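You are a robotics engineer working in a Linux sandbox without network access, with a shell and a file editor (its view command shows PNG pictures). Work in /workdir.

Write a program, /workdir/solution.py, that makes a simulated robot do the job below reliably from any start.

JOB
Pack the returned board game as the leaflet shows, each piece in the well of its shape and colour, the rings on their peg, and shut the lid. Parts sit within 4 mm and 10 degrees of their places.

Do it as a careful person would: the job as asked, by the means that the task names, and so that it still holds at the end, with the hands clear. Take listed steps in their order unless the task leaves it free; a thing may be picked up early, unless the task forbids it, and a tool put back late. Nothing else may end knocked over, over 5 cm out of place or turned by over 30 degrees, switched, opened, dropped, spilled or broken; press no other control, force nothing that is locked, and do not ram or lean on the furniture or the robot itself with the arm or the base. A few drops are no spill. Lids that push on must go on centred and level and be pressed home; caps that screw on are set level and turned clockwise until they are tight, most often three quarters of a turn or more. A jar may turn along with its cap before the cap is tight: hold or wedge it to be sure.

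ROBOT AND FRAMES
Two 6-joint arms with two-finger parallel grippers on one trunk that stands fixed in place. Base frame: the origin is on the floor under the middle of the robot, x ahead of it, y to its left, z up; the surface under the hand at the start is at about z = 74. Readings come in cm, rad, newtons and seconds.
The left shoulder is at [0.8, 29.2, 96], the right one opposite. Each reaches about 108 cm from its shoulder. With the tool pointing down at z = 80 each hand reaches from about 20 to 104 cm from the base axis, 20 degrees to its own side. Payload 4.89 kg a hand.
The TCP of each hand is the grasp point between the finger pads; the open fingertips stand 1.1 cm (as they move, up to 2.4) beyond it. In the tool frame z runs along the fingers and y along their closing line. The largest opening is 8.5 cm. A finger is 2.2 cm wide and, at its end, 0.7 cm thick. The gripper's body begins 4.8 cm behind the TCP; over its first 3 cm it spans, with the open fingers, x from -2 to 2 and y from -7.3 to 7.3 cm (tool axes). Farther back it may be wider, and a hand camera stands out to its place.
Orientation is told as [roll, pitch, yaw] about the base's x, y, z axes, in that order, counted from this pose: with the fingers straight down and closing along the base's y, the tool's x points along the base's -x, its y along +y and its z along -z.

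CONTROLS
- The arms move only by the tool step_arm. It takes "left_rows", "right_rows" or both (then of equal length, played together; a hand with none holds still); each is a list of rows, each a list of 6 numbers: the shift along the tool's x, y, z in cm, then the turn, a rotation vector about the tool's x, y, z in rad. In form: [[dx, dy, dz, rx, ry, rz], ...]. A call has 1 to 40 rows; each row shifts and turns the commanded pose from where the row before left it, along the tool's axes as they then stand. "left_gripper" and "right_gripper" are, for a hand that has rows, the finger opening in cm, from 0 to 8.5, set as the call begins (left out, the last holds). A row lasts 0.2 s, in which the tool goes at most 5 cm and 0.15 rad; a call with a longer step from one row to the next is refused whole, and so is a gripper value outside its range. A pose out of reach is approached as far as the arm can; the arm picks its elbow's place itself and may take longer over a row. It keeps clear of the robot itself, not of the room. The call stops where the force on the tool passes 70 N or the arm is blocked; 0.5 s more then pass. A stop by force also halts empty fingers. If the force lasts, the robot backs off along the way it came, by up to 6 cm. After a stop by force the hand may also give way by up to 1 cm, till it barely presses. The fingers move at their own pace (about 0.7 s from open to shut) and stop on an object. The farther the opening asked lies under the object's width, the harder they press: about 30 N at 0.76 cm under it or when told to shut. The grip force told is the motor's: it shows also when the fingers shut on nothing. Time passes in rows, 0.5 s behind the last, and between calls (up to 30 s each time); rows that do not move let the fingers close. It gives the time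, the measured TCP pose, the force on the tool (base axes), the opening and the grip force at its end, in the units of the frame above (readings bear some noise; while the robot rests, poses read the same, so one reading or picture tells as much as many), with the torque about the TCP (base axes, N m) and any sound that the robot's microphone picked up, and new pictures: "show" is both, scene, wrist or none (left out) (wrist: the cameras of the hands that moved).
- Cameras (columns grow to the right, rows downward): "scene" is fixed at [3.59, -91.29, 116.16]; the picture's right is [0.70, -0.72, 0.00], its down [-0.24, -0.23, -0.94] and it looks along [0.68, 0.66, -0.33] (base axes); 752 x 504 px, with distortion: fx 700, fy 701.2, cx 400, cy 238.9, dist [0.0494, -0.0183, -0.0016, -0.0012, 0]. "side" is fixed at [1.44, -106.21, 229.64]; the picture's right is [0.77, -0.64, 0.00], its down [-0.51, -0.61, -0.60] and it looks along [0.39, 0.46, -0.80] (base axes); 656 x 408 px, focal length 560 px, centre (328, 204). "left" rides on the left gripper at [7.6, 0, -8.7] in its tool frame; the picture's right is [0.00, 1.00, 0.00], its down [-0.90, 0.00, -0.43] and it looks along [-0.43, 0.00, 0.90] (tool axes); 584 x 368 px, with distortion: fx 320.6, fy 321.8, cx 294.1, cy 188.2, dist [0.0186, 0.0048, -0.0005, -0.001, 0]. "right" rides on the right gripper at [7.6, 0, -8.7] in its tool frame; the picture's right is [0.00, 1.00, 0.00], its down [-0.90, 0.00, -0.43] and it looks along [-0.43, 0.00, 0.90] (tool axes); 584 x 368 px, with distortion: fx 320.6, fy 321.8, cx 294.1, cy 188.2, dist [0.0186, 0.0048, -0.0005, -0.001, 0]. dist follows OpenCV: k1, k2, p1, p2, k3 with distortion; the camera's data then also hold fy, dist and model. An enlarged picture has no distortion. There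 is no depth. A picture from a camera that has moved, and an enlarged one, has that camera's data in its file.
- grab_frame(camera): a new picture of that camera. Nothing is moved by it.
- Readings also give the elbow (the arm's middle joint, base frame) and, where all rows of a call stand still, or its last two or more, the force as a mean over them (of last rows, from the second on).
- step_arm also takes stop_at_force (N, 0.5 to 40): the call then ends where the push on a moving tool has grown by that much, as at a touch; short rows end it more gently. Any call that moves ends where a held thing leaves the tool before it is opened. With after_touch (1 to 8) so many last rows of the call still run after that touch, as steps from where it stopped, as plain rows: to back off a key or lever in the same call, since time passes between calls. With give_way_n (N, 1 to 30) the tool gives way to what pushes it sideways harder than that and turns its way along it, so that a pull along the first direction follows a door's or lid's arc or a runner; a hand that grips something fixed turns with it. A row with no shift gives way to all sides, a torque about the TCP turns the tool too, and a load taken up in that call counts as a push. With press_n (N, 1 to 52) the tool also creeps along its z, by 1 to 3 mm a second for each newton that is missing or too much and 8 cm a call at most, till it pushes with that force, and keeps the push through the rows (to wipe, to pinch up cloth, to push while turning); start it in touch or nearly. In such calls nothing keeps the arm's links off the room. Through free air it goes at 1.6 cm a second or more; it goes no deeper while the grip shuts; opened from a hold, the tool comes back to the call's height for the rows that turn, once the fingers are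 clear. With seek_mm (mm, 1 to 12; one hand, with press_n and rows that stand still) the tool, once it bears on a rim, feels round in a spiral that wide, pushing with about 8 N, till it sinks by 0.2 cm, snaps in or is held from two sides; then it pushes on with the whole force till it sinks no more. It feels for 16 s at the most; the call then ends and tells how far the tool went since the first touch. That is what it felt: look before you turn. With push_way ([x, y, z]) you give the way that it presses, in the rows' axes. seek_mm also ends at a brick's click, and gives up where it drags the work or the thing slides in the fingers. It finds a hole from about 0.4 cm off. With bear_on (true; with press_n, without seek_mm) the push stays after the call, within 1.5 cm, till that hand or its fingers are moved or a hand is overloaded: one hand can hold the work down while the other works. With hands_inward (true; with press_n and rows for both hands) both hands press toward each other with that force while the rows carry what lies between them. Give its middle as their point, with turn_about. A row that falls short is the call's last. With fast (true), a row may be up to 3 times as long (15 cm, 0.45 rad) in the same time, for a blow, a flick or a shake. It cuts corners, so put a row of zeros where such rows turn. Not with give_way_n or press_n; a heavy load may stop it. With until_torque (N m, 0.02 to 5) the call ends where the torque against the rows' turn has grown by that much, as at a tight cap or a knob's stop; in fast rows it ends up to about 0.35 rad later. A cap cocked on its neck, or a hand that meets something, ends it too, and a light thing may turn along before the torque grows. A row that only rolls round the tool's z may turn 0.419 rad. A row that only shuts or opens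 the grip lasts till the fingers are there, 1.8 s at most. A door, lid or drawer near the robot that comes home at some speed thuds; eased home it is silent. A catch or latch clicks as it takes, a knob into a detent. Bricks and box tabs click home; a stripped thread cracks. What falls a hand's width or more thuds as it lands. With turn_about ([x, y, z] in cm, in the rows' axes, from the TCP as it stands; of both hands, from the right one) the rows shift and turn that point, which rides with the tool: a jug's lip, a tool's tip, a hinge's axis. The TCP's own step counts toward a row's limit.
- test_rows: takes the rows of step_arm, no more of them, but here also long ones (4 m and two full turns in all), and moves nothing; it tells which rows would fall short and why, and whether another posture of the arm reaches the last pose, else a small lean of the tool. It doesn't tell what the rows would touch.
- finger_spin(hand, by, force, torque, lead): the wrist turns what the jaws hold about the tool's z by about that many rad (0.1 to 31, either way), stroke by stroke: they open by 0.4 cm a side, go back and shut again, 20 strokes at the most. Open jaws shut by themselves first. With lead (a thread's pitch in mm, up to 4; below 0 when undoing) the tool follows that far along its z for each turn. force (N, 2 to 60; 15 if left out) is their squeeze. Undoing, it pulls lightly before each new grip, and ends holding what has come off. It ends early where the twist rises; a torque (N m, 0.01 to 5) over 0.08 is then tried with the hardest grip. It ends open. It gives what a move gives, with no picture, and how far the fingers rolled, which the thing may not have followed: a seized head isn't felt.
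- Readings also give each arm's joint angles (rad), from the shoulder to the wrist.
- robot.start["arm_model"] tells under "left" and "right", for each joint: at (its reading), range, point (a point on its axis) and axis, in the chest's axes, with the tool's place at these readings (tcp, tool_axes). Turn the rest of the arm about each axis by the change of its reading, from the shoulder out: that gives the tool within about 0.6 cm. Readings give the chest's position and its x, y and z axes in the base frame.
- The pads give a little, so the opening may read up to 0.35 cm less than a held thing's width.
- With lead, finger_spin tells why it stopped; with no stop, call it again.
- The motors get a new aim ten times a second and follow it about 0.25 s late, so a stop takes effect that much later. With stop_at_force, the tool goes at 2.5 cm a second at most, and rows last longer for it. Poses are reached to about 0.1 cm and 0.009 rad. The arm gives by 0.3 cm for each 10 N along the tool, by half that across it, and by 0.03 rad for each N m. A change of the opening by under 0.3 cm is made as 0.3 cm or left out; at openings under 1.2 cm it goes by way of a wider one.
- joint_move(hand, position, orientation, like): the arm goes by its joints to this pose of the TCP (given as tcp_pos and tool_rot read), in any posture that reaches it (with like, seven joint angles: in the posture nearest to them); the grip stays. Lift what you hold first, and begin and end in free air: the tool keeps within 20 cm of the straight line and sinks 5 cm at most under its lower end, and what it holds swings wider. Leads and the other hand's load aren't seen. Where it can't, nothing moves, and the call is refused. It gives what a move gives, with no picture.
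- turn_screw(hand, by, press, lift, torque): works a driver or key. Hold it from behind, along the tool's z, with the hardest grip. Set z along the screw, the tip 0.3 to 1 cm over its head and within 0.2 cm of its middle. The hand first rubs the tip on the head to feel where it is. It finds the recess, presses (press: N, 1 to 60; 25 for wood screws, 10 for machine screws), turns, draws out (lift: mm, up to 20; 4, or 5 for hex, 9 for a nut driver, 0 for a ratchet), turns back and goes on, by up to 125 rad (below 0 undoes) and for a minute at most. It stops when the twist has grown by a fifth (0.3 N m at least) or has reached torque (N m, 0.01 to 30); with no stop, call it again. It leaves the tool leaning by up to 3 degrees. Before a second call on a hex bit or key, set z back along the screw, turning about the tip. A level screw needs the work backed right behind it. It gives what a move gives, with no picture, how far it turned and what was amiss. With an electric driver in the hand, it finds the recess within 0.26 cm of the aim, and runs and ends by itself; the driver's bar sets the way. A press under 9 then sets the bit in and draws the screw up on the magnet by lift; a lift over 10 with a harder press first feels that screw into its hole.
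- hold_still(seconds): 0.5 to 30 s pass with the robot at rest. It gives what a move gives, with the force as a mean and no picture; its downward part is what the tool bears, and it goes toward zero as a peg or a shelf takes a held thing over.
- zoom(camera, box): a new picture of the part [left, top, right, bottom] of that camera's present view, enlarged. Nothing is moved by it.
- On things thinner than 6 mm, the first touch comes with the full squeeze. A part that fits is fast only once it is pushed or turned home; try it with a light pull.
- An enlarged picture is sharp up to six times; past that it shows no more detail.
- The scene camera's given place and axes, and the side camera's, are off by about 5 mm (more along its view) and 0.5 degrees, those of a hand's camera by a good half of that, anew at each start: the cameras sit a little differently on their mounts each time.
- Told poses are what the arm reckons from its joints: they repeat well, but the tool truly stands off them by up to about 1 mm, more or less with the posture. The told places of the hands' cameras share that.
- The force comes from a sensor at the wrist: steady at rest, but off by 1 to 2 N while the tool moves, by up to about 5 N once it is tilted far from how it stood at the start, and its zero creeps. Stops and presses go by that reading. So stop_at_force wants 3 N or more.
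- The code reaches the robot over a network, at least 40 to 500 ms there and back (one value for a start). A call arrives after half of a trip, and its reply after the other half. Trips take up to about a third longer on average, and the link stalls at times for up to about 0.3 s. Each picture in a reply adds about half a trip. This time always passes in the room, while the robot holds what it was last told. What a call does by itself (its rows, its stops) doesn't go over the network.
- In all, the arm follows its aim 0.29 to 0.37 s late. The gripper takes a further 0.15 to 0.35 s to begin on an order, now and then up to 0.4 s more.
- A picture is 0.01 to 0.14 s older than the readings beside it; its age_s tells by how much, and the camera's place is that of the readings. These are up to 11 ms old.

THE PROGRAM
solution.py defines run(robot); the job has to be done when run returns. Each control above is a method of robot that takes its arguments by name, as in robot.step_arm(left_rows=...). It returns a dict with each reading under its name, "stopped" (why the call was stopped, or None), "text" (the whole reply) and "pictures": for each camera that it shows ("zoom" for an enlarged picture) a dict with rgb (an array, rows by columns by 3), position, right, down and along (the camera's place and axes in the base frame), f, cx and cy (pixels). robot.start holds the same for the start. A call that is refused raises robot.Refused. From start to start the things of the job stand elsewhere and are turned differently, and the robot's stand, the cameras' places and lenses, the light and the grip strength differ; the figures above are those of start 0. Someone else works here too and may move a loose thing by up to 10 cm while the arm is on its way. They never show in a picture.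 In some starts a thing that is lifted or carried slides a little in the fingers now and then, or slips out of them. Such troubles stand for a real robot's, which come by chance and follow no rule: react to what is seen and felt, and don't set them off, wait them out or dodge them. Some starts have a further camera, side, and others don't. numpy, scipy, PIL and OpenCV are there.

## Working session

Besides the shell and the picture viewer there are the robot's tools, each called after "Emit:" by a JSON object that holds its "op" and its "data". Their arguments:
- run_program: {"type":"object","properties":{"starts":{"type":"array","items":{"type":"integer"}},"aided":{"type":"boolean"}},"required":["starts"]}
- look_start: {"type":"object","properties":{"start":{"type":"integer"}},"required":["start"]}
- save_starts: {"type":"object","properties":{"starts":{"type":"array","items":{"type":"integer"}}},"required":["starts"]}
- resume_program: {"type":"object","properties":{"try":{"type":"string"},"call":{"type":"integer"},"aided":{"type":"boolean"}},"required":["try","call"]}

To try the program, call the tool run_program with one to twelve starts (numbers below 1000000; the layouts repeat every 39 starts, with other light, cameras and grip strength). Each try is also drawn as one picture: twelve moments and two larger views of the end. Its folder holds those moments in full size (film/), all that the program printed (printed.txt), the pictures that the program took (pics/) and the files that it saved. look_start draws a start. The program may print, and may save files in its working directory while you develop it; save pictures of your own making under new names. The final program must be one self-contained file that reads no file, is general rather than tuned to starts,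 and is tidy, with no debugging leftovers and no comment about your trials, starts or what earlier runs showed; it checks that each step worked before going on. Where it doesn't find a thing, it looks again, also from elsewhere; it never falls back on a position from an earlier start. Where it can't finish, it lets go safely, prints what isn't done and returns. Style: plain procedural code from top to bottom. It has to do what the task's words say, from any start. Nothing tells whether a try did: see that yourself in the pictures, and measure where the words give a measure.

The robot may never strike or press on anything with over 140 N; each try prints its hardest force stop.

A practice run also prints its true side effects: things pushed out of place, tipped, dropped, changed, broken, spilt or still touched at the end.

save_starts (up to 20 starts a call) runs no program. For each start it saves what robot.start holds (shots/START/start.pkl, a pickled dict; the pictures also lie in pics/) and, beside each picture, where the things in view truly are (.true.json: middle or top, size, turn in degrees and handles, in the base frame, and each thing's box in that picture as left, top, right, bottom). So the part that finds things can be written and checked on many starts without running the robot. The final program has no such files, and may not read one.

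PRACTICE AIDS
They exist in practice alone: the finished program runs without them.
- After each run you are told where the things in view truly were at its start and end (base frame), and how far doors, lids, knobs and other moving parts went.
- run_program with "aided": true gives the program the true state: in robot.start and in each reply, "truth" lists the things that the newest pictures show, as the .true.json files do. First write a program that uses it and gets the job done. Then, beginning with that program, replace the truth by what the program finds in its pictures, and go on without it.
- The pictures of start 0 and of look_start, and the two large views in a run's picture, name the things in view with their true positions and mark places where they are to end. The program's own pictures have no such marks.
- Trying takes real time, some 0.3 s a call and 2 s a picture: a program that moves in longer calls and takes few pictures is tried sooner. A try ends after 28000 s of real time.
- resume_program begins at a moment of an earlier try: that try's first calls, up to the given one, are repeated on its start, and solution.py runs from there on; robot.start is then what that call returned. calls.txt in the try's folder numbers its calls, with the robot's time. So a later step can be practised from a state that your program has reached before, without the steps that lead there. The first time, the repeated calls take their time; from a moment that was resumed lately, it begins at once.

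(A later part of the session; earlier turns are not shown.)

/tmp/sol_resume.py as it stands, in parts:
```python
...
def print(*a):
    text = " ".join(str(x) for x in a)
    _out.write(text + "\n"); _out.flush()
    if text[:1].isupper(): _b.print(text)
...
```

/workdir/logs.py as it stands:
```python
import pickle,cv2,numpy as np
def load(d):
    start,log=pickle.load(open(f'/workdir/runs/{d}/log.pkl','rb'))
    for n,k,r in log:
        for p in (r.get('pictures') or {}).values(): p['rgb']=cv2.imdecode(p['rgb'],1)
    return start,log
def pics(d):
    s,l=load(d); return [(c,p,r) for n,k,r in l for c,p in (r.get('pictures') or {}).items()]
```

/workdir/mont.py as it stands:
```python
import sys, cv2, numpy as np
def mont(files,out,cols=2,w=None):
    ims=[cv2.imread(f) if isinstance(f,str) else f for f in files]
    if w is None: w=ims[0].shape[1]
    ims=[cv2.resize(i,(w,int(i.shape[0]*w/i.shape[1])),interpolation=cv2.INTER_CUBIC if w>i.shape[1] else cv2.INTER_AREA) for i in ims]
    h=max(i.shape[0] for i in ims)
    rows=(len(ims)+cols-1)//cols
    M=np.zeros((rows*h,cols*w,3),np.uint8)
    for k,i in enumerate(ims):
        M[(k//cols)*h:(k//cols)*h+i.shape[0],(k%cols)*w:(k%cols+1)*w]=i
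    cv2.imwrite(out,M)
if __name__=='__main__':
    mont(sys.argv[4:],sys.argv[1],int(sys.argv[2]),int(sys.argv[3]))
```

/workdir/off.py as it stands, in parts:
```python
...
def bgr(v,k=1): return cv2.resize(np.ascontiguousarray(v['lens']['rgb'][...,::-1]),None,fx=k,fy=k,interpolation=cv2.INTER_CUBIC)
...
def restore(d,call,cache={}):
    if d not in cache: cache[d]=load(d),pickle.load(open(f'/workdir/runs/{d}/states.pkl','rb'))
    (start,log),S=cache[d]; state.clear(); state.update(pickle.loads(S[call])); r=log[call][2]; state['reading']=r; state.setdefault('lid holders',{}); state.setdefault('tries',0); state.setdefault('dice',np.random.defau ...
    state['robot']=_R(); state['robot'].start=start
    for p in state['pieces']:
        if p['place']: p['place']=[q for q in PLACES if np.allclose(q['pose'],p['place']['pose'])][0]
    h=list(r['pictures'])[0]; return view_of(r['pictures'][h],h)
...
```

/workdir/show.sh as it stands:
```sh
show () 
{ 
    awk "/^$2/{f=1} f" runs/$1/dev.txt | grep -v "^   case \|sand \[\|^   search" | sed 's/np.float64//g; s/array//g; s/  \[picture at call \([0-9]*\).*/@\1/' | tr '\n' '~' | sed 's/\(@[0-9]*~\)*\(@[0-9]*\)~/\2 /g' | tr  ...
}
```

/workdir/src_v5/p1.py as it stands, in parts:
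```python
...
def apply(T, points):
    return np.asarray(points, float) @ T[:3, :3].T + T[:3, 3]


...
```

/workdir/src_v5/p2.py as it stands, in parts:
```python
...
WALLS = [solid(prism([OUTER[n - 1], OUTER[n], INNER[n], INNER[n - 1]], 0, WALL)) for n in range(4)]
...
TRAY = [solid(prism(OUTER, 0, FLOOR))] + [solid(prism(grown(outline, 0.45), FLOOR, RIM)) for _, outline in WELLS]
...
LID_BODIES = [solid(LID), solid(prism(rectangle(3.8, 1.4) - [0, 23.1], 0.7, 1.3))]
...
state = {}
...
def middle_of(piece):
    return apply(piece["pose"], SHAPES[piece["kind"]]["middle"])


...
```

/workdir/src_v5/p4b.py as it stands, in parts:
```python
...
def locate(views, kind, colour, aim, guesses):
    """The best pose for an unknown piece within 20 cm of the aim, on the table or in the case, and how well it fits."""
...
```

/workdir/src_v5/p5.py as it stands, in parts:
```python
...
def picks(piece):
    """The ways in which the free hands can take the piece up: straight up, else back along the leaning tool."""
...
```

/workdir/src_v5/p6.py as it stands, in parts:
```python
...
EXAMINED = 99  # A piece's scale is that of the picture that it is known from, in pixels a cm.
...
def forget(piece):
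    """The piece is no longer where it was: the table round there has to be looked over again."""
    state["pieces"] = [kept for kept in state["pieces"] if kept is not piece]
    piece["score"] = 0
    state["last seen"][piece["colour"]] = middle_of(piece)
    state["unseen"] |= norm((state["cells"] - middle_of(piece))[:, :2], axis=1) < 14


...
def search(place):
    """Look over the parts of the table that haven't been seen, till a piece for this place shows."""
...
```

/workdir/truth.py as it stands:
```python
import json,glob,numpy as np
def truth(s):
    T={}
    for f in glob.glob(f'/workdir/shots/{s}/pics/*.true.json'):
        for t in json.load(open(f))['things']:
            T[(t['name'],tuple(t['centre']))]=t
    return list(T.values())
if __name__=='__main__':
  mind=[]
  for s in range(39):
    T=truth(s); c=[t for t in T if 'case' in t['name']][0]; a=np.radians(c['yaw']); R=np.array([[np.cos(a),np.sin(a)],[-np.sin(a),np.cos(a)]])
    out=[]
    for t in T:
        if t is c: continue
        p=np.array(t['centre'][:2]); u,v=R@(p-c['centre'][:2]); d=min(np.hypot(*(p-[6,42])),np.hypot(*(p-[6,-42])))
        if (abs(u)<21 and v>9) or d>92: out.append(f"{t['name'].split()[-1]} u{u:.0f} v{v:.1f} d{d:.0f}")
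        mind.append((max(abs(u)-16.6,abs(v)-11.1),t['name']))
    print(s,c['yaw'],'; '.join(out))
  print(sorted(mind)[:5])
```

```bash
cd /workdir && export OMP_NUM_THREADS=1 && cat > w1.py <<'E'
exec(open('off.py').read())
ims=[]
for s,c in ((37,982),(40,938),(42,879),(44,1004),(49,913),(49,911)):
    v=restore(f'023_start{s}',c); im=bgr(v,2)
    L=[p for p in state['pieces'] if not p['place']]
    print(s,[(p['colour'],p['kind'],apply(inv(state['case']),middle_of(p)).round(1)) for p in L], state['last seen'])
    cv2.putText(im,f'{s}',(5,25),0,1,(0,0,255),2); ims.append(im)
mont(ims,'v/a.png',2,800)
E
python3 w1.py
```

```text
37 [('yellow', 'boat', array([41.1,  1.8,  1.3])), ('blue', 'beacon', array([-2.7,  6.9,  1.6]))] {'white': array([ 62.83, -17.3 ,  81.26]), 'purple': array([60.22,  6.59, 82.36]), 'green': array([62.  , 18.  , 75.82]), 'black': array([ 94.48, -28.21,  76.2 ]), 'blue': array([74.47, -3.75, 75.59]), 'yellow': array([ 74.21, -10.42,  75.67])}
40 [('green', 'beacon', array([ -2.5, -18.4,   2.1])), ('yellow', 'beacon', array([ -1.4, -24.8,   2.1])), ('blue', 'beacon', array([15. , 33.9,  2.1])), ('orange', 'ring', array([12.9,  0.9,  1. ]))] {'white': array([ 82.88, -16.87,  81.26]), 'teal': array([ 67.2 , -17.7 ,  76.75]), 'red': array([56.2 , -1.75, 75.59]), 'yellow': array([64., 22., 75.]), 'black': array([76.76, -8.66, 76.8 ]), 'orange': array([ 82.92, -11.25,  75.04]), 'green': array([72.91, -4.68, 81.18])}
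42 [] {'white': array([ 69.17, -16.28,  81.35]), 'teal': array([ 64.39, -17.74,  82.4 ]), 'red': array([80.19, -1.5 , 81.69]), 'blue': array([75.94, -9.71, 75.78]), 'green': array([ 85.23, -14.39,  82.24]), 'black': array([62.  ,  8.  , 75.21])}
44 [] {'purple': array([66.55,  4.02, 76.75]), 'teal': array([ 58. , -16. ,  74.8]), 'blue': array([73.33, -5.44, 81.57]), 'green': array([84.46, -9.59, 75.74]), 'yellow': array([ 78.36, -22.18,  82.39])}
49 [('green', 'beacon', array([3.2, 7.4, 1.5]))] {'white': array([68.61, -3.15, 75.55]), 'red': array([ 60., -20.,  75.]), 'blue': array([73.42,  9.11, 81.51]), 'yellow': array([ 80., -20.,  75.]), 'orange': array([76.85, -7.4 , 75.  ]), 'green': array([82.33, -0.16, 75.5 ])}
49 [('green', 'beacon', array([3.2, 7.4, 1.5]))] {'white': array([68.61, -3.15, 75.55]), 'red': array([ 60., -20.,  75.]), 'blue': array([73.42,  9.11, 81.51]), 'yellow': array([ 80., -20.,  75.]), 'orange': array([76.85, -7.4 , 75.  ]), 'green': array([82.33, -0.16, 75.5 ])}
```

View /workdir/v/a.png

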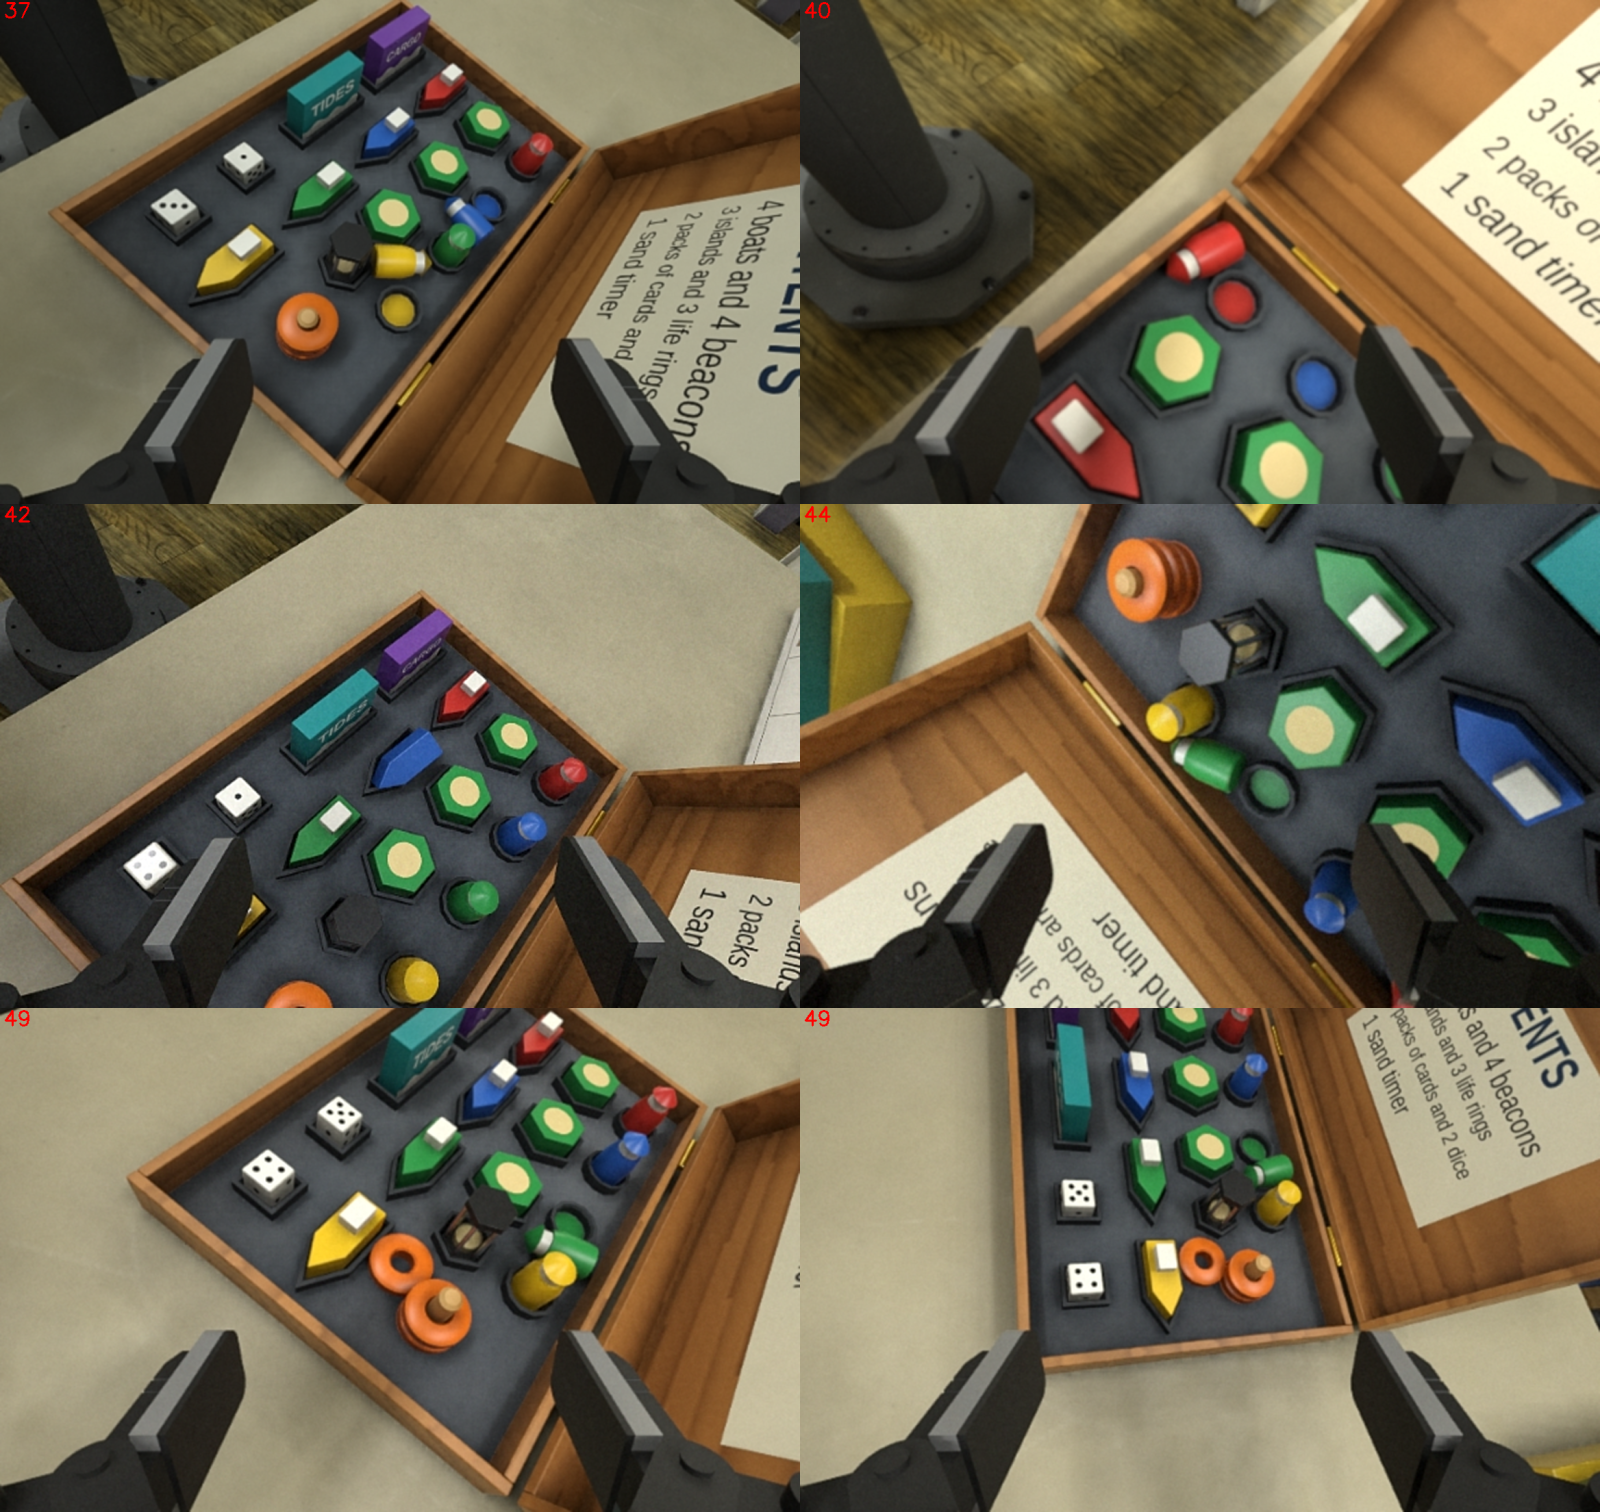

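```bash
cd /workdir && cat src/p4b.py src/p1.py
```

```text
def covers(piece=None):
    return things(piece) + lid_bodies() + case_bodies(TRAY[1:])


def evidence(views, colour, cells):
    """For each view and cell, how much speaks for a coloured and for a bare part of an unknown piece of this colour.

    It runs from -1 to 1, and is 0 out of sight. In the dark case a die shows by its lightness, the timer by its posts.
    """
    alike = [body_of(piece) for piece in state["pieces"] if colour in ("white", "black", piece["colour"])]
    alike += state["scenery"] + case_bodies([solid(prism(grown(outline, 0.1), 0, FLOOR))
                                             for own, outline in WELLS if own == colour])
    if colour in ("red", "orange", "yellow", "black"):
        alike += case_bodies(WALLS + [POST]) + lid_bodies()
    weights = []
    for view in views:
        masks, known = colours(view), painted(view, alike)
        shown, inside = masks[colour], painted(view, case_bodies([solid(prism(INNER, FLOOR, WALL))]))
        if colour == "white":
            shown = np.where(inside, masks["light"], shown)
        if colour == "black":
            shown, known = masks["dark"] | inside & masks["grey"], known | inside
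        own = np.where(shown, np.where(known, 0.25, 1), -1)
        bare = inside * (2 * masks["posts"] - 1) if colour == "black" else np.interp(own, [-1, 0.25, 1], [0.3, 0, -1])
        both = sample(np.float32(np.dstack([own, bare])), project(view, cells).reshape(-1, 40, 2)).reshape(-1, 2)
        weights.append(both.T * in_sight(view, cells, covers()))
    return np.array(weights)


def taken_up(cells):
    """Which cells lie well inside something else, or beyond the table."""
    bodies = case_bodies(WALLS + TRAY[:1]) + lid_bodies() + [body_of(piece) for piece in state["pieces"]]
    taken = (cells[:, 2] < TABLE - 0.2) | (outside(state["top"], cells) > 2)
    for body in bodies:
        near = ((cells > body["corners"].min(0)) & (cells < body["corners"].max(0))).all(1)
        taken[near] |= outside(body, cells[near]) < -0.2
    return taken


def plausible(kind, T):
    """Whether a piece could lie in this pose: on something, and not within another thing."""
    lowered = apply(T, SHAPES[kind]["skin"][:, :3]) - 1.2 * UP
    bearers = case_bodies(WALLS + TRAY + [POST]) + [body_of(piece) for piece in state["pieces"]]
    return ((lowered[:, 2].min() < TABLE or any(outside(body, lowered).min() < 0 for body in bearers))
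            and not taken_up(apply(T, [SHAPES[kind]["middle"]]))[0])


def fit_piece(views, piece, spread, reaches=(0.4, 0.25, 0.15)):
    """The pose near the piece's own in which its edges fit the views, and the share of them that fit."""
    T, _, support = refine(views, piece["pose"], piece_marks(piece["kind"], covers(piece)),
                           spread, reaches, pose(middle_of(piece)))
    return T, support


def settled(kind, T):
    """Of the poses that look the same as T, the most upright; made exact if it stands on the table."""
    T = max((T @ turn for turn in SHAPES[kind]["turns"]), key=lambda P: 10 * P[2, 2] + P[2, 1])
    return pose((*T[:2, 3], TABLE), yaw_of(T) * UP) if T[2, 2] > 0.985 and abs(T[2, 3] - TABLE) < 0.3 else T


def pose_near(views, kind, colour, spot, guesses):
    """The pose, any way up, in which such a piece near this spot explains the views best, and how well."""
    form, dice = SHAPES[kind], state["dice"]
    size, step = np.array([48, 48, 40]), 0.2
    origin = np.r_[spot[:2] - 24 * step, TABLE - 0.6]
    cells = origin + step * grid(*map(np.arange, size))
    weights, taken = evidence(views, colour, cells), taken_up(cells)
    rays = [unit(camera(view)[:3, 3] - spot) for view in views]
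    looks = max(2.5, sum(in_sight(view, spot[None])[0] for view in views))

    def merits(middles, turns):
        R = turns.as_matrix()
        points = (form["skin"][:, :3] - form["middle"]) @ R.transpose(0, 2, 1) + middles[:, None]
        index = np.ravel_multi_index(np.moveaxis(np.int32((points - origin) / step + 0.5), -1, 0), size, "clip")
        return 4 * (sum(((ray @ R) @ form["skin"][:, 3:].T).clip(0) * weight[np.int8(form["bare"]), index]
                        for ray, weight in zip(rays, weights)) / looks - taken[index]).mean(1)

    def merit(T):
        return merits(apply(T, [form["middle"]]), Rotation.from_matrix([T[:3, :3]]))[0]

    middles, turns = spot + 0.6 * dice.normal(size=(3000, 3)), Rotation.from_quat(dice.normal(size=(3000, 4)))
    best = np.argsort(-merits(middles, turns))[:50]
    for spread in np.geomspace(0.5, 0.05, 14):
        steps = spread * dice.normal(size=(50, 20, 6)) * (np.arange(20) > 0)[:, None]
        parents, steps = np.repeat(best, 20), steps.reshape(-1, 6)
        middles, turns = middles[parents] + steps[:, :3], Rotation.from_rotvec(steps[:, 3:]) * turns[parents]
        scores = merits(middles, turns)
        best = 20 * np.arange(50) + scores.reshape(50, 20).argmax(1)
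    starts = []
    for n in best[np.argsort(-scores[best])]:
        T = pose(middles[n], turns[n].as_rotvec()) @ pose(-form["middle"])
        if len(starts) < 8 and all(min(apart(T @ turn, known)[1] for turn in form["turns"]) > 0.3 for known in starts):
            starts.append(settled(kind, T))
    below = *middles[scores.argmax(), :2], TABLE + FLOOR * over_case(spot)
    starts += sorted((shifted(T, below) for T in rest_poses(kind, True)), key=merit)[-3:]
    starts += [T for T in guesses if norm(apply(T, form["middle"]) - spot) < 2]
    fits = [fit_piece(views, {"kind": kind, "pose": T}, (0.25, 0.25, 0.25, 0.12, 0.12, 0.12)) for T in starts]
    T, score = max(((T, (merit(T) + support) / 2 - 0.4 * (not plausible(kind, T))) for T, support in fits),
                   key=lambda pair: pair[1])
    state["fits"] = sorted([(merit(T) + support, support, T) for T, support in fits], key=lambda e: -e[0])  # DEV
    return settled(kind, T), score


def sand_down(views, T):
    """The timer's pose, turned end for end if the views show the sand at its top."""
    purities = np.zeros(2)
    for view, end in itertools.product(views, (0, 1)):
        points = apply(T, prism(polygon(8, 0.4), 0.9 + 2.2 * end, 1.3 + 2.2 * end))
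        rgb = sample(view["rgb"], project(view, points)[None]) / state["tint"][view["hand"]]
        hue, purity, _ = cv2.cvtColor(rgb, cv2.COLOR_RGB2HSV)[0].T
        purities[end] += (purity * (abs(hue - 45) < 20) * (purity < 0.65) * in_sight(view, points, covers())).sum()
    print("   sand", purities.round(1))  # DEV
    return T if purities[0] >= purities[1] else T @ pose(4.4 * UP, (np.pi, 0, 0))


def locate(views, kind, colour, aim, guesses):
    """The best pose for an unknown piece within 20 cm of the aim, on the table or in the case, and how well it fits."""
    cells = np.r_[aim[:2] - 20, TABLE + 0.5] + 0.5 * grid(range(80), range(80), range(10))
    votes = evidence(views, colour, cells).sum(0)
    votes = (votes.max(0) if colour == "black" else votes[0]).clip(0) ** 2 * ~taken_up(cells)
    votes = uniform_filter(votes.reshape(80, 80, 10), 3).ravel() / (1 + norm(cells - aim, axis=1) / 20)
    spots = []
    for _ in range(3):
        spots.append(cells[votes.argmax()])
        votes[norm((cells - spots[-1])[:, :2], axis=1) < 3] = 0
    spots[1:1] = [apply(T, SHAPES[kind]["middle"]) for T in guesses if norm(T[:3, 3] - aim) < 8]
    best = None, -9
    for spot in spots:
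        if best[1] < 0.65:
            best = max(best, pose_near(views, kind, colour, spot, guesses), key=lambda pair: pair[1])
    return (sand_down(views, best[0]), best[1]) if kind == "sand timer" else best


"""Pack the board game in the leaflet's order and shut the lid.

Lengths are in cm. A pose is a 4 x 4 matrix. The case's frame lies in the middle of its underside,
with x along the hinge and y toward it; a piece's frame lies in the middle of its foot.
"""
import functools
import itertools

import cv2
import numpy as np
from numpy.linalg import inv, norm
from scipy.ndimage import uniform_filter
from scipy.sparse.csgraph import dijkstra
from scipy.spatial import ConvexHull
from scipy.spatial.transform import Rotation


# ---------------------------------------------------------------- geometry

HANDS = ("left", "right")
UP = np.array([0.0, 0.0, 1.0])
TABLE = 74.0


def pose(place=(0, 0, 0), turn=(0, 0, 0)):
    T = np.eye(4)
    T[:3, :3] = Rotation.from_rotvec(turn).as_matrix()
    T[:3, 3] = place
    return T


def frame(y, z, place):
    T = np.eye(4)
    T[:3] = np.stack([np.cross(y, z), y, z, place], 1)
    return T


def shifted(T, by):
    return pose(by) @ T


def apply(T, points):
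    return np.asarray(points, float) @ T[:3, :3].T + T[:3, 3]


def unit(v):
    return v / np.maximum(norm(v, axis=-1, keepdims=True), 1e-9)


def wrap(angle, period=2 * np.pi):
    return (angle + period / 2) % period - period / 2


def yaw_of(T):
    return np.arctan2(T[1, 0], T[0, 0])


def turn_of(T):
    return Rotation.from_matrix(T[:3, :3]).as_rotvec()


def apart(A, B):
    """The distance and the angle between two poses."""
    return norm(A[:3, 3] - B[:3, 3]), norm(turn_of(inv(A) @ B))


def grid(*axes):
    return np.stack(np.meshgrid(*axes, indexing="ij"), -1).reshape(-1, len(axes)).astype(float)


def polygon(corners, radius):
    t = np.arange(corners) * 2 * np.pi / corners
    return radius * np.stack([np.cos(t), np.sin(t)], 1)


def rectangle(length, width):
    return np.array([[-1, -1], [1, -1], [1, 1], [-1, 1]]) * [length / 2, width / 2]


def grown(outline, by):
    normals = unit(np.roll(outline, -1, 0) - outline) @ [[0, -1], [1, 0]]
    last = np.roll(normals, 1, 0)
    return outline + by * (normals + last) / (1 + (normals * last).sum(1))[:, None]


def prism(outline, *levels):
    return np.array([[x, y, z] for z in levels for x, y in outline], float)


def lathe(*profile):
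    return np.vstack([prism(polygon(24, r), z) for r, z in profile])


def solid(corners):
    """A convex body, as its corners and its bounding planes. A big one also has planes across its edges."""
    hull = ConvexHull(corners)
    corners, planes = hull.points[hull.vertices], np.unique(hull.equations.round(5), axis=0)
    if np.ptp(corners, axis=0).max() > 20:
        ways = unit(np.delete(grid(*[(-1, 0, 1)] * 3), 13, 0))
        planes = np.vstack([planes, np.c_[ways, -(corners @ ways.T).max(0)]])
    return {"corners": corners, "planes": planes}


def placed(body, T):
    normals = body["planes"][:, :3] @ T[:3, :3].T
    return {"corners": apply(T, body["corners"]), "planes": np.c_[normals, body["planes"][:, 3] - normals @ T[:3, 3]]}


def outside(body, points):
    """How far the points lie outside the body, at least; below zero inside it."""
    return (points @ body["planes"][:, :3].T + body["planes"][:, 3]).max(-1)


def hidden(eye, points, bodies, slack=0.0):
    """Which points lie behind one of the bodies, each grown by slack, as seen from the eye."""
    rays = points - eye
    ways = unit(rays)
    result = np.zeros(len(points), bool)
    for body in bodies:
        middle = body["corners"].mean(0) - eye
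        radius = norm(body["corners"] - eye - middle, axis=1).max() + 2 * abs(slack)
        near = np.flatnonzero(middle @ middle - (ways @ middle) ** 2 < radius ** 2)
        if len(near):
            rate = rays[near] @ body["planes"][:, :3].T
            rate = np.where(abs(rate) < 1e-9, 1e-9, rate)
            cut = (slack - body["planes"][:, :3] @ eye - body["planes"][:, 3]) / rate
            enter = np.where(rate < 0, cut, 0).max(1)
            result[near] |= enter < np.where(rate > 0, cut, 1).min(1).clip(max=1)
    return result


def edges_of(corners, step):
    """Points along a convex body's edges. A row holds the point, the edge's way and both faces' normals."""
    hull = ConvexHull(corners)
    rows = []
    for i, triangle in enumerate(hull.simplices):
        for k, j in enumerate(hull.neighbors[i]):
            first, second = hull.equations[[i, j], :3]
            if j > i and first @ second < 0.9999:
                a, b = hull.points[np.delete(triangle, k)]
                count = max(1, int(norm(b - a) / step))
                rows += [np.r_[a + (b - a) * (n + 1) / (count + 1), unit(b - a), first, second] for n in range(count)]
    return np.array(rows)


def skin_of(corners, patch=0.15):
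    """Points on a convex body's surface, one for each patch of this area. A row holds the point and the normal."""
    hull = ConvexHull(corners)
    a, b, c = triangles = hull.points[hull.simplices.T]
    faces = np.searchsorted(np.cumsum(norm(np.cross(b - a, c - a), axis=1) / 2), np.arange(patch / 2, hull.area, patch))
    shares = np.random.default_rng(0).dirichlet([1, 1, 1], len(faces)).T
    return np.c_[(triangles[:, faces] * shares[..., None]).sum(0), hull.equations[faces, :3]]


def line_of(outline, level, step):
    """Points along a level outline. A row holds the point and the line's way."""
    rows = []
    for a, b in zip(outline, np.roll(outline, -1, 0)):
        count = max(1, int(norm(b - a) / step))
        rows += [np.r_[a + (b - a) * (n + 1) / (count + 1), level, unit(b - a), 0] for n in range(count)]
    return np.array(rows)
```

```bash
cd /workdir && cat src/p8.py; cat a2.py
```

```text
# ---------------------------------------------------------------- the lid

CAGE, AJAR = 7.0, 0.2


def cage(hold, angle, depth=2.0):
    """The tool pose with an end of the lid loosely between the fingers, which reach so deep past its farther edge.

    A hold is the end, the distance from the hinge, the tool's lean and its swing, and the way round of the fingers.
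    """
    end, along, lean, swing, flip = hold
    lid = lid_pose(angle)
    z = (state["case"] @ pose(turn=swing * UP))[:3, 0] * -end * np.sin(lean) - UP * np.cos(lean)
    inward = unit(z - lid[:3, 1] * (z @ lid[:3, 1]))
    y = -end * np.cross(inward, lid[:3, 1])
    sine, cosine = -inward @ lid[:3, 2], y @ lid[:3, 2]
    tips = apply(lid, (end * OUTER[2, 0], -along, LID_TOP * (sine < 0))) + depth * inward
    tips += y * np.copysign(LID_TOP + depth * abs(sine), sine) / cosine / 2
    return frame(flip * y, z, tips - tip(CAGE) * z)


def lid_holds():
    """The hands and holds that can lead the open lid down till it is ajar, the best first."""
    holds = grid((-1, 1), (19.5, 16, 12), (0.96, 0.8), (0, -0.35, 0.35, -0.7, 0.7), (-1, 1))
    found = []
    for hand in HANDS:
        gaps = clearance(hand, np.array([cage(hold, state["open"], -3) for hold in holds]), CAGE, obstacles(hand))
        plays, yaws = [], []
        for angle in np.linspace(state["open"], AJAR, 10):
            tools = np.array([cage(hold, angle) for hold in holds])
            gaps = np.minimum(gaps, supposing({"lid": angle}, lambda: clearance(hand, tools, CAGE, obstacles(hand))))
            plays.append(links(hand, tools)[1])
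            yaws.append(stances_of(hand, tools)[:, 5])
        costs = -0.3 * holds[:, 1] - 5 * holds[:, 2] + 2 * abs(holds[:, 3]) - 0.5 * np.min(plays, 0).clip(max=6)
        good = (gaps > 0.15) & (abs(np.diff(yaws, axis=0)).max(0) < 1)
        found += [(cost, hand, hold) for cost, hold in zip(costs[good], holds[good])]
    return [(hand, hold) for _, hand, hold in sorted(found, key=lambda entry: entry[0])]


def swing_lid(hand, hold, start, end):
    shares = (1 - np.cos(np.linspace(0, np.pi, 39))) / 2
    return play_rows(hand, [cage(hold, start + (end - start) * share) for share in shares[1:]], stop_at_force=18)


def lower_lid(hand, hold):
    """Take the open lid between the fingers and lead it down till it is ajar. Tells whether it is seen to be so."""
    if not go(hand, cage(hold, state["lid"], -3), CAGE):
        return False
    if not feel(hand, cage(hold, state["lid"]), 0.5, 8):
        let_go_of_lid(hand)
        return False
    if swing_lid(hand, hold, state["lid"], AJAR):
        view = picture(hand)
        support = measure_lid([view], [AJAR - 0.04])[1]
        inside = refine([view], state["case"], case_marks, (0.3, 0.3, 0, 0, 0, 0.01), (0.5, 0.3, 0.2, 0.12))[2]
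        print("   ajar", round(support, 2), round(inside, 2))  # DEV
        if support > inside:
            state["lid"], state["lid holders"] = AJAR, {hand: tool(hand)}
            return True
    raise_lid(hand, hold)
    return False


def raise_lid(hand, hold):
    """Lead the lid back till it rests open, and let go of it."""
    now = min(np.arange(AJAR, state["open"], 0.01), key=lambda angle: apart(cage(hold, angle), tool(hand))[0])
    state["lid holders"] = {hand: tool(hand)}
    go(other(hand), home(other(hand)))
    swing_lid(hand, hold, now, state["open"])
    let_go_of_lid(hand)


def let_go_of_lid(hand):
    """Draw the fingers off the open lid, and see where it and the case stand."""
    glide(hand, tool(hand) @ pose(-6 * UP))
    state["lid"], state["lid holders"] = state["open"], {}
    views = close_views(apply(state["case"], (0, 5, 2)), apply(lid_pose(state["open"]), LID), 1)
    for view in views:
        follow_case(view)
    angle, support = measure_lid(views, state["open"] - np.array([0, 0.1, 0.2]))
    print("   raised", round(np.degrees(angle), 1), round(np.degrees(state["open"]), 1), round(support, 2))  # DEV
    if support > 0.5 and not state["case lost"]:
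        state["lid"] = angle


def barred_pieces():
    return [piece for piece in loose() if not picks(piece)]


def clear_behind(place):
    """One hand holds the lid low, while the other brings out what the open lid hides or bars."""
    behind = state["cells"][state["unseen"] & (norm(state["cells"] - apply(state["case"], (0, 19, 1)), axis=1) < 24)
                            & (apply(inv(state["case"]), state["cells"])[:, 1] > 14)]
    stuck = barred_pieces()
    if any(over_case(middle_of(piece)) for piece in loose(place)):
        return False
    best = 0, None, None
    for hand, hold in {(hand, *hold[[0, 3, 4]]): (hand, hold) for hand, hold in lid_holds()[::-1]}.values():
        scene = {"lid": AJAR, "lid holders": {hand: cage(hold, AJAR)}}
        merit = sum(supposing(scene, lambda: min(len(picks(piece)), 30) ** 0.3)
                    * (5 if piece["kind"] == place["kind"] else 1) for piece in stuck)
        if not loose(place) and len(behind):
            merit += 5 * supposing(scene, lambda: min(len(vantages(behind.mean(0), behind)), 30) ** 0.3)
        best = max(best, (merit * (1 + hold[1] / 200), hand, hold), key=lambda entry: entry[0])
    _, hand, hold = best
    print("   behind", len(stuck), len(behind), best)  # DEV
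    if not hand or not lower_lid(hand, hold):
        return False
    view = view_from(vantages(behind.mean(0), behind)) if len(behind) else None
    if view:
        notice(view)
    for _ in range(10):
        search(place)
        stuck = supposing({"lid": state["open"], "lid holders": {}}, barred_pieces)
        plans = ((piece, wanted, relay(piece, picks(piece), wanted))
                 for piece in stuck for wanted in places_for(piece)[:1])
        piece, wanted, plan = next((entry for entry in plans if entry[2]), (None, None, None))
        if not plan:
            break
        if take(piece, plan):
            deliver(plan, wanted)
    raise_lid(hand, hold)
    return True


def ease_home(hand, hold):
    """Slide the lower fingertip down past the wall's edge, so that it bears the lid till the gap has closed."""
    end, along, _, _, flip = hold
    T = cage(hold, AJAR)
    ends = apply(inv(T) @ lid_pose(0), [(end * OUTER[2, 0], -along + aside, 0) for aside in (-5, 5)])
    edge = np.array([ends[0] + (ends[1] - ends[0]) * (x - ends[0, 0]) / (ends[1] - ends[0])[0] for x in (-1.1, 1.1)])
    _, y, z = edge[edge[:, 2].argmin()] + 0.05 * UP
    last = T @ pose((0, y + flip * (CAGE / 2 - 0.6), z - tip(CAGE)))
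    return (feel(hand, T @ pose((z - tip(CAGE)) * UP), 0.2, 12) and feel(hand, last, 0.1, 12)
            and glide(hand, last @ pose(-4 * UP)))


def lid_is_shut():
    """Touch the lid near its front edge, and tell by the height whether it is shut."""
    tools = tools_at([[*apply(state["case"], (x, y, WALL + LID_TOP + tip(0) + 2)), 0, 0, yaw]
                      for y in (-8, -2) for x in (0, -11, 11) for yaw in (0, np.pi / 2)])
    choices = [(hand, T) for hand in HANDS for T in tools[clearance(hand, tools, 0, obstacles(hand)) > 1]]
    for hand, T in sorted(choices, key=lambda choice: apart(tool(choice[0]), home(choice[0]))[0] < 2)[:3]:
        if go(hand, shifted(T, 3 * UP), 0):
            feel(hand, shifted(T, -2.6 * UP), 0.2, 4)
            gap = tool(hand)[2, 3] - (T[2, 3] - 2)
            print("   gap", gap)  # DEV
            glide(hand, shifted(T, 6 * UP))
            return abs(gap) < 0.4
    return False


def shut_lid():
    for attempt in range(4):
        if state["case lost"]:
            seek_case()
        holds = lid_holds()
        if not holds:
            break
        hand, hold = holds[4 * attempt % len(holds)]
        print("   lid", hand, hold)  # DEV
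        if lower_lid(hand, hold):
            state["lid"], state["lid holders"] = 0.0, {}
            ease_home(hand, hold)
            return lid_is_shut()
        print("LID failed", state["reading"]["stopped"])  # DEV
    return False


from off import *
import re
d='019_start11'
calls=[int(x) for x in re.findall(r'picture at call (\d+)',open(f'runs/{d}/dev.txt').read())]
ims=[]
for c in (846,858):
    v=restore(d,c)
    p=[p for p in loose() if p['colour']=='red']
    print(c,[(q['pose'][:3,3],q['score'],q['scale']) for q in p], [(s['kind'],s['score'],s['pose'][:3,3]) for s in sightings(v,'red')], [(s['kind'],s['score'],s['pose'][:3,3]) for s in sightings(v,'red',True)])
    if p: print(fit_piece([v],p[0],(0.3,0.3,0,0,0,0.15)))
    m=colours(v)
    ims.append(np.hstack([drawn(v,2)[150:,250:950],bgr(v,2)[150:,250:950]]))
cv2.imwrite('v/a.png',np.vstack(ims))
```

```bash
cd /workdir && export OMP_NUM_THREADS=1 && cat > w2.py <<'E'
exec(open('off.py').read())
import re,copy
out=[]
for d in sorted(glob.glob('runs/023_start*')):
    d=d[5:]; lines=open(f'runs/{d}/dev.txt').read().splitlines(); P=[]; seen=[]
    for i,l in enumerate(lines):
        m=re.search(r'picture at call (\d+)',l)
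        if m: P.append(int(m[1]))
        m=re.match(r'   examine (.*) (\w+) (\d) ([\d.]+) \[(.*)\] (\d+)',l)
        if m and int(m[3])>=5 and float(m[4])>0.45 and i+1<len(lines) and 'no plan' in lines[i+1]:
            xyz=np.array(m[5].split(),float)
            if (abs(xyz[:2])>[16.6,11.1]).any(): continue
            if any(k==m[1] and c==m[2] and norm(x-xyz)<1.0 for k,c,x in seen): continue
            seen.append((m[1],m[2],xyz))
            views=[restore(d,c) for c in P[-int(m[3]):]]
            piece={"kind":m[1],"colour":m[2],"place":None,"scale":EXAMINED}
            T,score=locate(views,m[1],m[2],apply(state['case'],xyz),[])
            piece.update(pose=T,score=score); state['pieces'].append(piece)
            print(d,P[-1],m[1],m[2],xyz,apply(inv(state['case']),middle_of(piece)).round(1),round(score,2),len(picks(piece)),flush=True)
            out.append((d,P[-1],piece))
    restore.__defaults__[0].clear()
pickle.dump(out,open('wedged.pkl','wb'))
E
time python3 w2.py
```

```text
023_start36 621 beacon yellow [3.3 9.  2.7] [3.4 9.  2.7] 0.74 0
023_start37 647 beacon blue [-2.6  8.   1.6] [-2.7  8.   1.6] 0.78 0
023_start37 663 beacon blue [-3.1  6.7  1.6] [-3.2  6.7  1.6] 0.72 0
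023_start37 767 beacon yellow [3.9 6.1 1.7] [4.  6.  1.7] 0.73 0
023_start40 641 ring orange [13.1  0.9  1.3] [13.1  0.9  1.3] 1.03 0
023_start40 865 beacon red [-14.6   6.6   1.6] [-14.7   6.6   1.6] 0.67 0
023_start40 894 beacon red [-14.8   4.9   1.6] [-14.8   5.    1.6] 0.64 0
023_start40 912 beacon red [-14.8   7.6   1.5] [-14.7   7.6   1.5] 0.62 0
023_start41 236 boat green [4.1 9.2 2. ] [4.2 9.2 2. ] 0.94 0
023_start42 228 boat blue [-4.2 -2.1  1.9] [-4.2 -2.2  1.9] 0.74 0
   sand [ 0.  11.5]
023_start43 274 sand timer black [8.7 0.5 1.8] [8.3 0.5 2.7] 0.53 35
   sand [ 1. 16.]
023_start43 301 sand timer black [10.   1.4  1.7] [10.   1.5  1.7] 0.68 4
023_start43 616 beacon green [-1.   5.3  1.9] [-1.1  5.3  1.9] 0.68 0
023_start44 138 card pack teal [-6.4 -8.2  2.8] [-6.4 -8.2  2.8] 0.65 0
023_start44 685 beacon green [3.6 9.3 1.7] [3.6 9.3 1.7] 0.75 0
023_start46 210 boat yellow [12.  -4.3  1.9] [12.  -4.7  2.3] 0.64 10
023_start46 680 beacon green [4.  9.4 2. ] [4.  9.4 2. ] 0.76 0
023_start49 168 boat red [-12.7  -5.2   2.1] [-12.7  -5.2   2.1] 0.86 0
023_start49 530 ring orange [9.6 1.1 1. ] [9.6 1.  1. ] 0.99 0
023_start49 737 beacon green [3.9 6.  1.5] [3.9 6.  1.5] 0.73 0
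023_start49 829 beacon green [3.4 7.3 1.5] [3.  7.4 1.5] 0.69 0
023_start57 483 island green [ 6.9 -1.2  2.5] [ 6.9 -1.2  2.5] 0.86 0
real	1m51.934s
user	1m49.127s
sys	0m2.538s
```

```bash
cd /workdir && export OMP_NUM_THREADS=1 && cat > w3.py <<'E'
exec(open('off.py').read())
W=pickle.load(open('wedged.pkl','rb'))
def setup(n):
    d,c,piece=W[n]; C=restore.__defaults__[0]
    if d not in C: C.clear()
    restore(d,c); piece=dict(piece); state['pieces'].append(piece); return piece
def label(n):
    d,c,p=W[n]; T=inv(state['case'])@p['pose']
    return f"{n} {d[9:]} {p['colour']} {p['kind']} {apply(inv(state['case']),middle_of(p)).round(1)} z{T[:3,2].round(1)}"
if __name__=='__main__' and len(sys.argv)==1:
  for n in range(len(W)):
    p=setup(n); r=[len(picks(p))]
    state['pieces']=[p]; r.append(len(picks(p)))
    lid=LID_BODIES[:]; LID_BODIES[:]=[]; r.append(len(picks(p))); LID_BODIES[:]=lid
    t=TRAY[:]; del TRAY[1:]; r.append(len(picks(p))); TRAY[:]=t
    w=WALLS[:]; del WALLS[:]; r.append(len(picks(p))); WALLS[:]=w
    print(label(n),'now, alone, nolid, norims, nowalls',r,flush=True)
E
time python3 w3.py
```

```text
0 36 yellow beacon [3.4 9.  2.7] z[-0. -0.  1.] now, alone, nolid, norims, nowalls [0, 74, 86, 184, 405]
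1 37 blue beacon [-2.7  8.   1.6] z[-0.2 -1.  -0. ] now, alone, nolid, norims, nowalls [0, 0, 0, 130, 0]
2 37 blue beacon [-3.2  6.7  1.6] z[-0.2 -1.  -0. ] now, alone, nolid, norims, nowalls [0, 0, 0, 227, 0]
3 37 yellow beacon [4.  6.  1.7] z[-0.5  0.9 -0. ] now, alone, nolid, norims, nowalls [0, 8, 10, 445, 4]
4 40 orange ring [13.1  0.9  1.3] z[ 0.1 -0.2  1. ] now, alone, nolid, norims, nowalls [0, 0, 0, 46, 116]
5 40 red beacon [-14.7   6.6   1.6] z[-0.1 -1.  -0. ] now, alone, nolid, norims, nowalls [0, 2, 8, 14, 93]
6 40 red beacon [-14.8   5.    1.6] z[-0.1 -1.   0. ] now, alone, nolid, norims, nowalls [0, 3, 2, 14, 98]
7 40 red beacon [-14.7   7.6   1.5] z[-0.3 -1.  -0.1] now, alone, nolid, norims, nowalls [0, 0, 0, 0, 17]
8 41 green boat [4.2 9.2 2. ] z[-0.3  0.9 -0.4] now, alone, nolid, norims, nowalls [0, 0, 0, 0, 0]
9 42 blue boat [-4.2 -2.2  1.9] z[-0.1 -0.7 -0.7] now, alone, nolid, norims, nowalls [0, 0, 0, 13, 0]
10 43 black sand timer [8.3 0.5 2.7] z[ 0.6  0.2 -0.8] now, alone, nolid, norims, nowalls [34, 351, 366, 703, 368]
11 43 black sand timer [10.   1.5  1.7] z[ 0.8  0.6 -0. ] now, alone, nolid, norims, nowalls [4, 16, 17, 131, 20]
12 43 green beacon [-1.1  5.3  1.9] z[-0.8 -0.3 -0.5] now, alone, nolid, norims, nowalls [0, 83, 91, 751, 105]
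13 44 teal card pack [-6.4 -8.2  2.8] z[0.1 0.9 0.5] now, alone, nolid, norims, nowalls [0, 400, 391, 517, 416]
14 44 green beacon [3.6 9.3 1.7] z[1.  0.3 0. ] now, alone, nolid, norims, nowalls [0, 0, 0, 0, 2]
15 46 yellow boat [12.  -4.7  2.3] z[-0. -1. -0.] now, alone, nolid, norims, nowalls [9, 200, 196, 469, 512]
16 46 green beacon [4.  9.4 2. ] z[1.  0.1 0.1] now, alone, nolid, norims, nowalls [0, 0, 0, 12, 0]
17 49 red boat [-12.7  -5.2   2.1] z[-0.  -0.8  0.6] now, alone, nolid, norims, nowalls [0, 0, 0, 0, 198]
18 49 orange ring [9.6 1.  1. ] z[ 0. -0.  1.] now, alone, nolid, norims, nowalls [0, 0, 1, 44, 2]
19 49 green beacon [3.9 6.  1.5] z[ 0.4 -0.9 -0. ] now, alone, nolid, norims, nowalls [0, 0, 0, 246, 0]
20 49 green beacon [3.  7.4 1.5] z[ 0.3 -1.   0. ] now, alone, nolid, norims, nowalls [0, 0, 0, 103, 12]
21 57 green island [ 6.9 -1.2  2.5] z[0.4 0.6 0.7] now, alone, nolid, norims, nowalls [0, 446, 452, 908, 456]
real	0m50.472s
user	0m49.645s
sys	0m0.731s
```

```bash
cd /workdir && export OMP_NUM_THREADS=1 && grep -h "examine beacon .* 5 " runs/0[12]*/dev.txt | awk '{print}' | sed 's/[][]/ /g' | awk '$9>80 && $9<100 {ins=($6>-16.6&&$6<16.6&&$7>-11&&$7<11); print ins, $8}' | sort | uniq -c; grep -h "bad grip" runs/023*/dev.txt | cut -c1-110 | head -40; . ./show.sh; show 023_start42 "blue boat" 50
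```

```text
      2 0 0.9
      3 0 1.
      1 0 1.1
      5 1 1.5
     23 1 1.6
     15 1 1.7
      1 1 1.9
      2 1 2.
      1 1 2.1
   bad grip stopped in row 3 (right hand): 4.0 0.1 [0.02 0.02 1.77]
   bad grip None 1.31 0.1 [-0.02  0.01  0.02]
   bad grip None 1.4 0.0 [-0.01 -0.01  0.03]
   bad grip stopped in row 5 (left hand):  4.6 4.0 [0.12 0.02 0.35]
   bad grip stopped in row 5 (left hand):  5.36 1.3 [ 0.02  0.06 -0.07]
   bad grip stopped in row 6 (right hand): 4.05 0.2 [ 0.01 -0.02  0.54]
   bad grip stopped in row 6 (left hand):  4.12 0.3 [-0.    0.18  0.39]
blue boat 497.6
@197    fit 1.03 True 0.0
   take right [ 92.1 -57.5] 0.93 0.08 0.0 0 1.3
   bad grip None 1.4 0.0 [-0.01 -0.01  0.03]
@205    take right [ 92.  -57.5] 0 0.0 0.0 0 1.0
@207    fit 1.02 True 0.0
   take right [ 89.8 -50.3] 0.91 0.05 0.01 0 1.5
   TESTDROP
The blue boat slipped out of the fingers.
   at [78.  -9.1 80.1] [-4.3 -0.   6.1] 547.6
@224    examine boat blue 4 0.73 [-4.2 -2.2  1.9] 131
@228    examine boat blue 6 0.75 [-4.2 -2.1  1.9] 132
   no plan [(([77., -9.]), (0.75))]
@234    examine boat blue 3 0.8 [-4.3 -2.2  1.9] 132
@239    examine boat blue 5 0.78 [-4.2 -2.1  1.9] 135
   no plan [(([77., -9.]), (0.78))]
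   nudge left False True [-1.5  2.6  0. ] [-0.5  0.9  0.3] stopped in row 8 (left hand): the force 
@251    examine boat blue 3 0.75 [-4.2 -2.2  1.8] 128
@255    examine boat blue 5 0.75 [-4.2 -2.2  1.8] 128
   no plan [(([77., -9.]), (0.75))]
   aside ['card pack', 'card pack', 'boat'] [0, 0, 0]
   nudge left False True [ 2.6 -1.5  0. ] [ 1.2 -0.7  0. ] stopped in row 10 (left hand): the force
@267    examine boat blue 3 0.76 [-3.8 -2.1  1.7] 137
@272    examine boat blue 5 0.79 [-3.8 -2.1  1.7] 137
   no plan [(([ 77., -10.]), (0.79))]
@278    examine boat blue 3 0.82 [-3.9 -2.1  1.8] 138
@283    examine boat blue 5 0.73 [-3.8 -2.   1.9] 135
   no plan [(([ 77., -10.]), (0.73))]
   nudge left False True [-1.5  2.6  0. ] [-0.3  0.5  0.1] stopped in row 6 (left hand): the force 
@295    examine boat blue 3 0.82 [-4.  -2.1  1.7] 138
@299    examine boat blue 5 0.79 [-4.  -2.1  1.8] 136
   no plan [(([ 77., -10.]), (0.79))]
   aside ['card pack', 'card pack', 'boat'] [0, 0, 0]
   nudge right False True [-1.5 -2.6  0. ] [-0.4 -0.7  0.1] stopped in row 7 (right hand): the force
@311    examine boat blue 3 0.77 [-4.  -2.   1.9] 137
@315    examine boat blue 5 0.8 [-4.  -2.1  1.9] 137
   no plan [(([ 76., -10.]), (0.8))]
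green boat 941.5
@317    fit 0.86 True 0.0
   take right [61.3  9.3] 0.76 0.11 0.0 0 0.8
@324    load 0.89 0.89 [ 0.02 -0.08  0.01] [-0. -0.  0.]
  <call 326: stopped in row 8 (right hand): the held thing left the tool; the commanded pose is now the>
The green boat slipped out of the fingers.
   at [ 75.1 -17.5  76.5] [ 3.9 -2.2  2.5] 971.7
@337    examine boat green 4 0.57 [ 3.8 -2.1  1.8] 1
@341    examine boat green 6 0.58 [ 3.9 -2.2  1.9] 1
yellow boat 1021.5
   no plan [(([104., -28.]), (0.74))]
   behind 2 264 ((11.086936633757759), 'left', ([-1.  , 16.  ,  0.96,  0.35,  1.  ]))
@346    ajar 0.53 0.09
```

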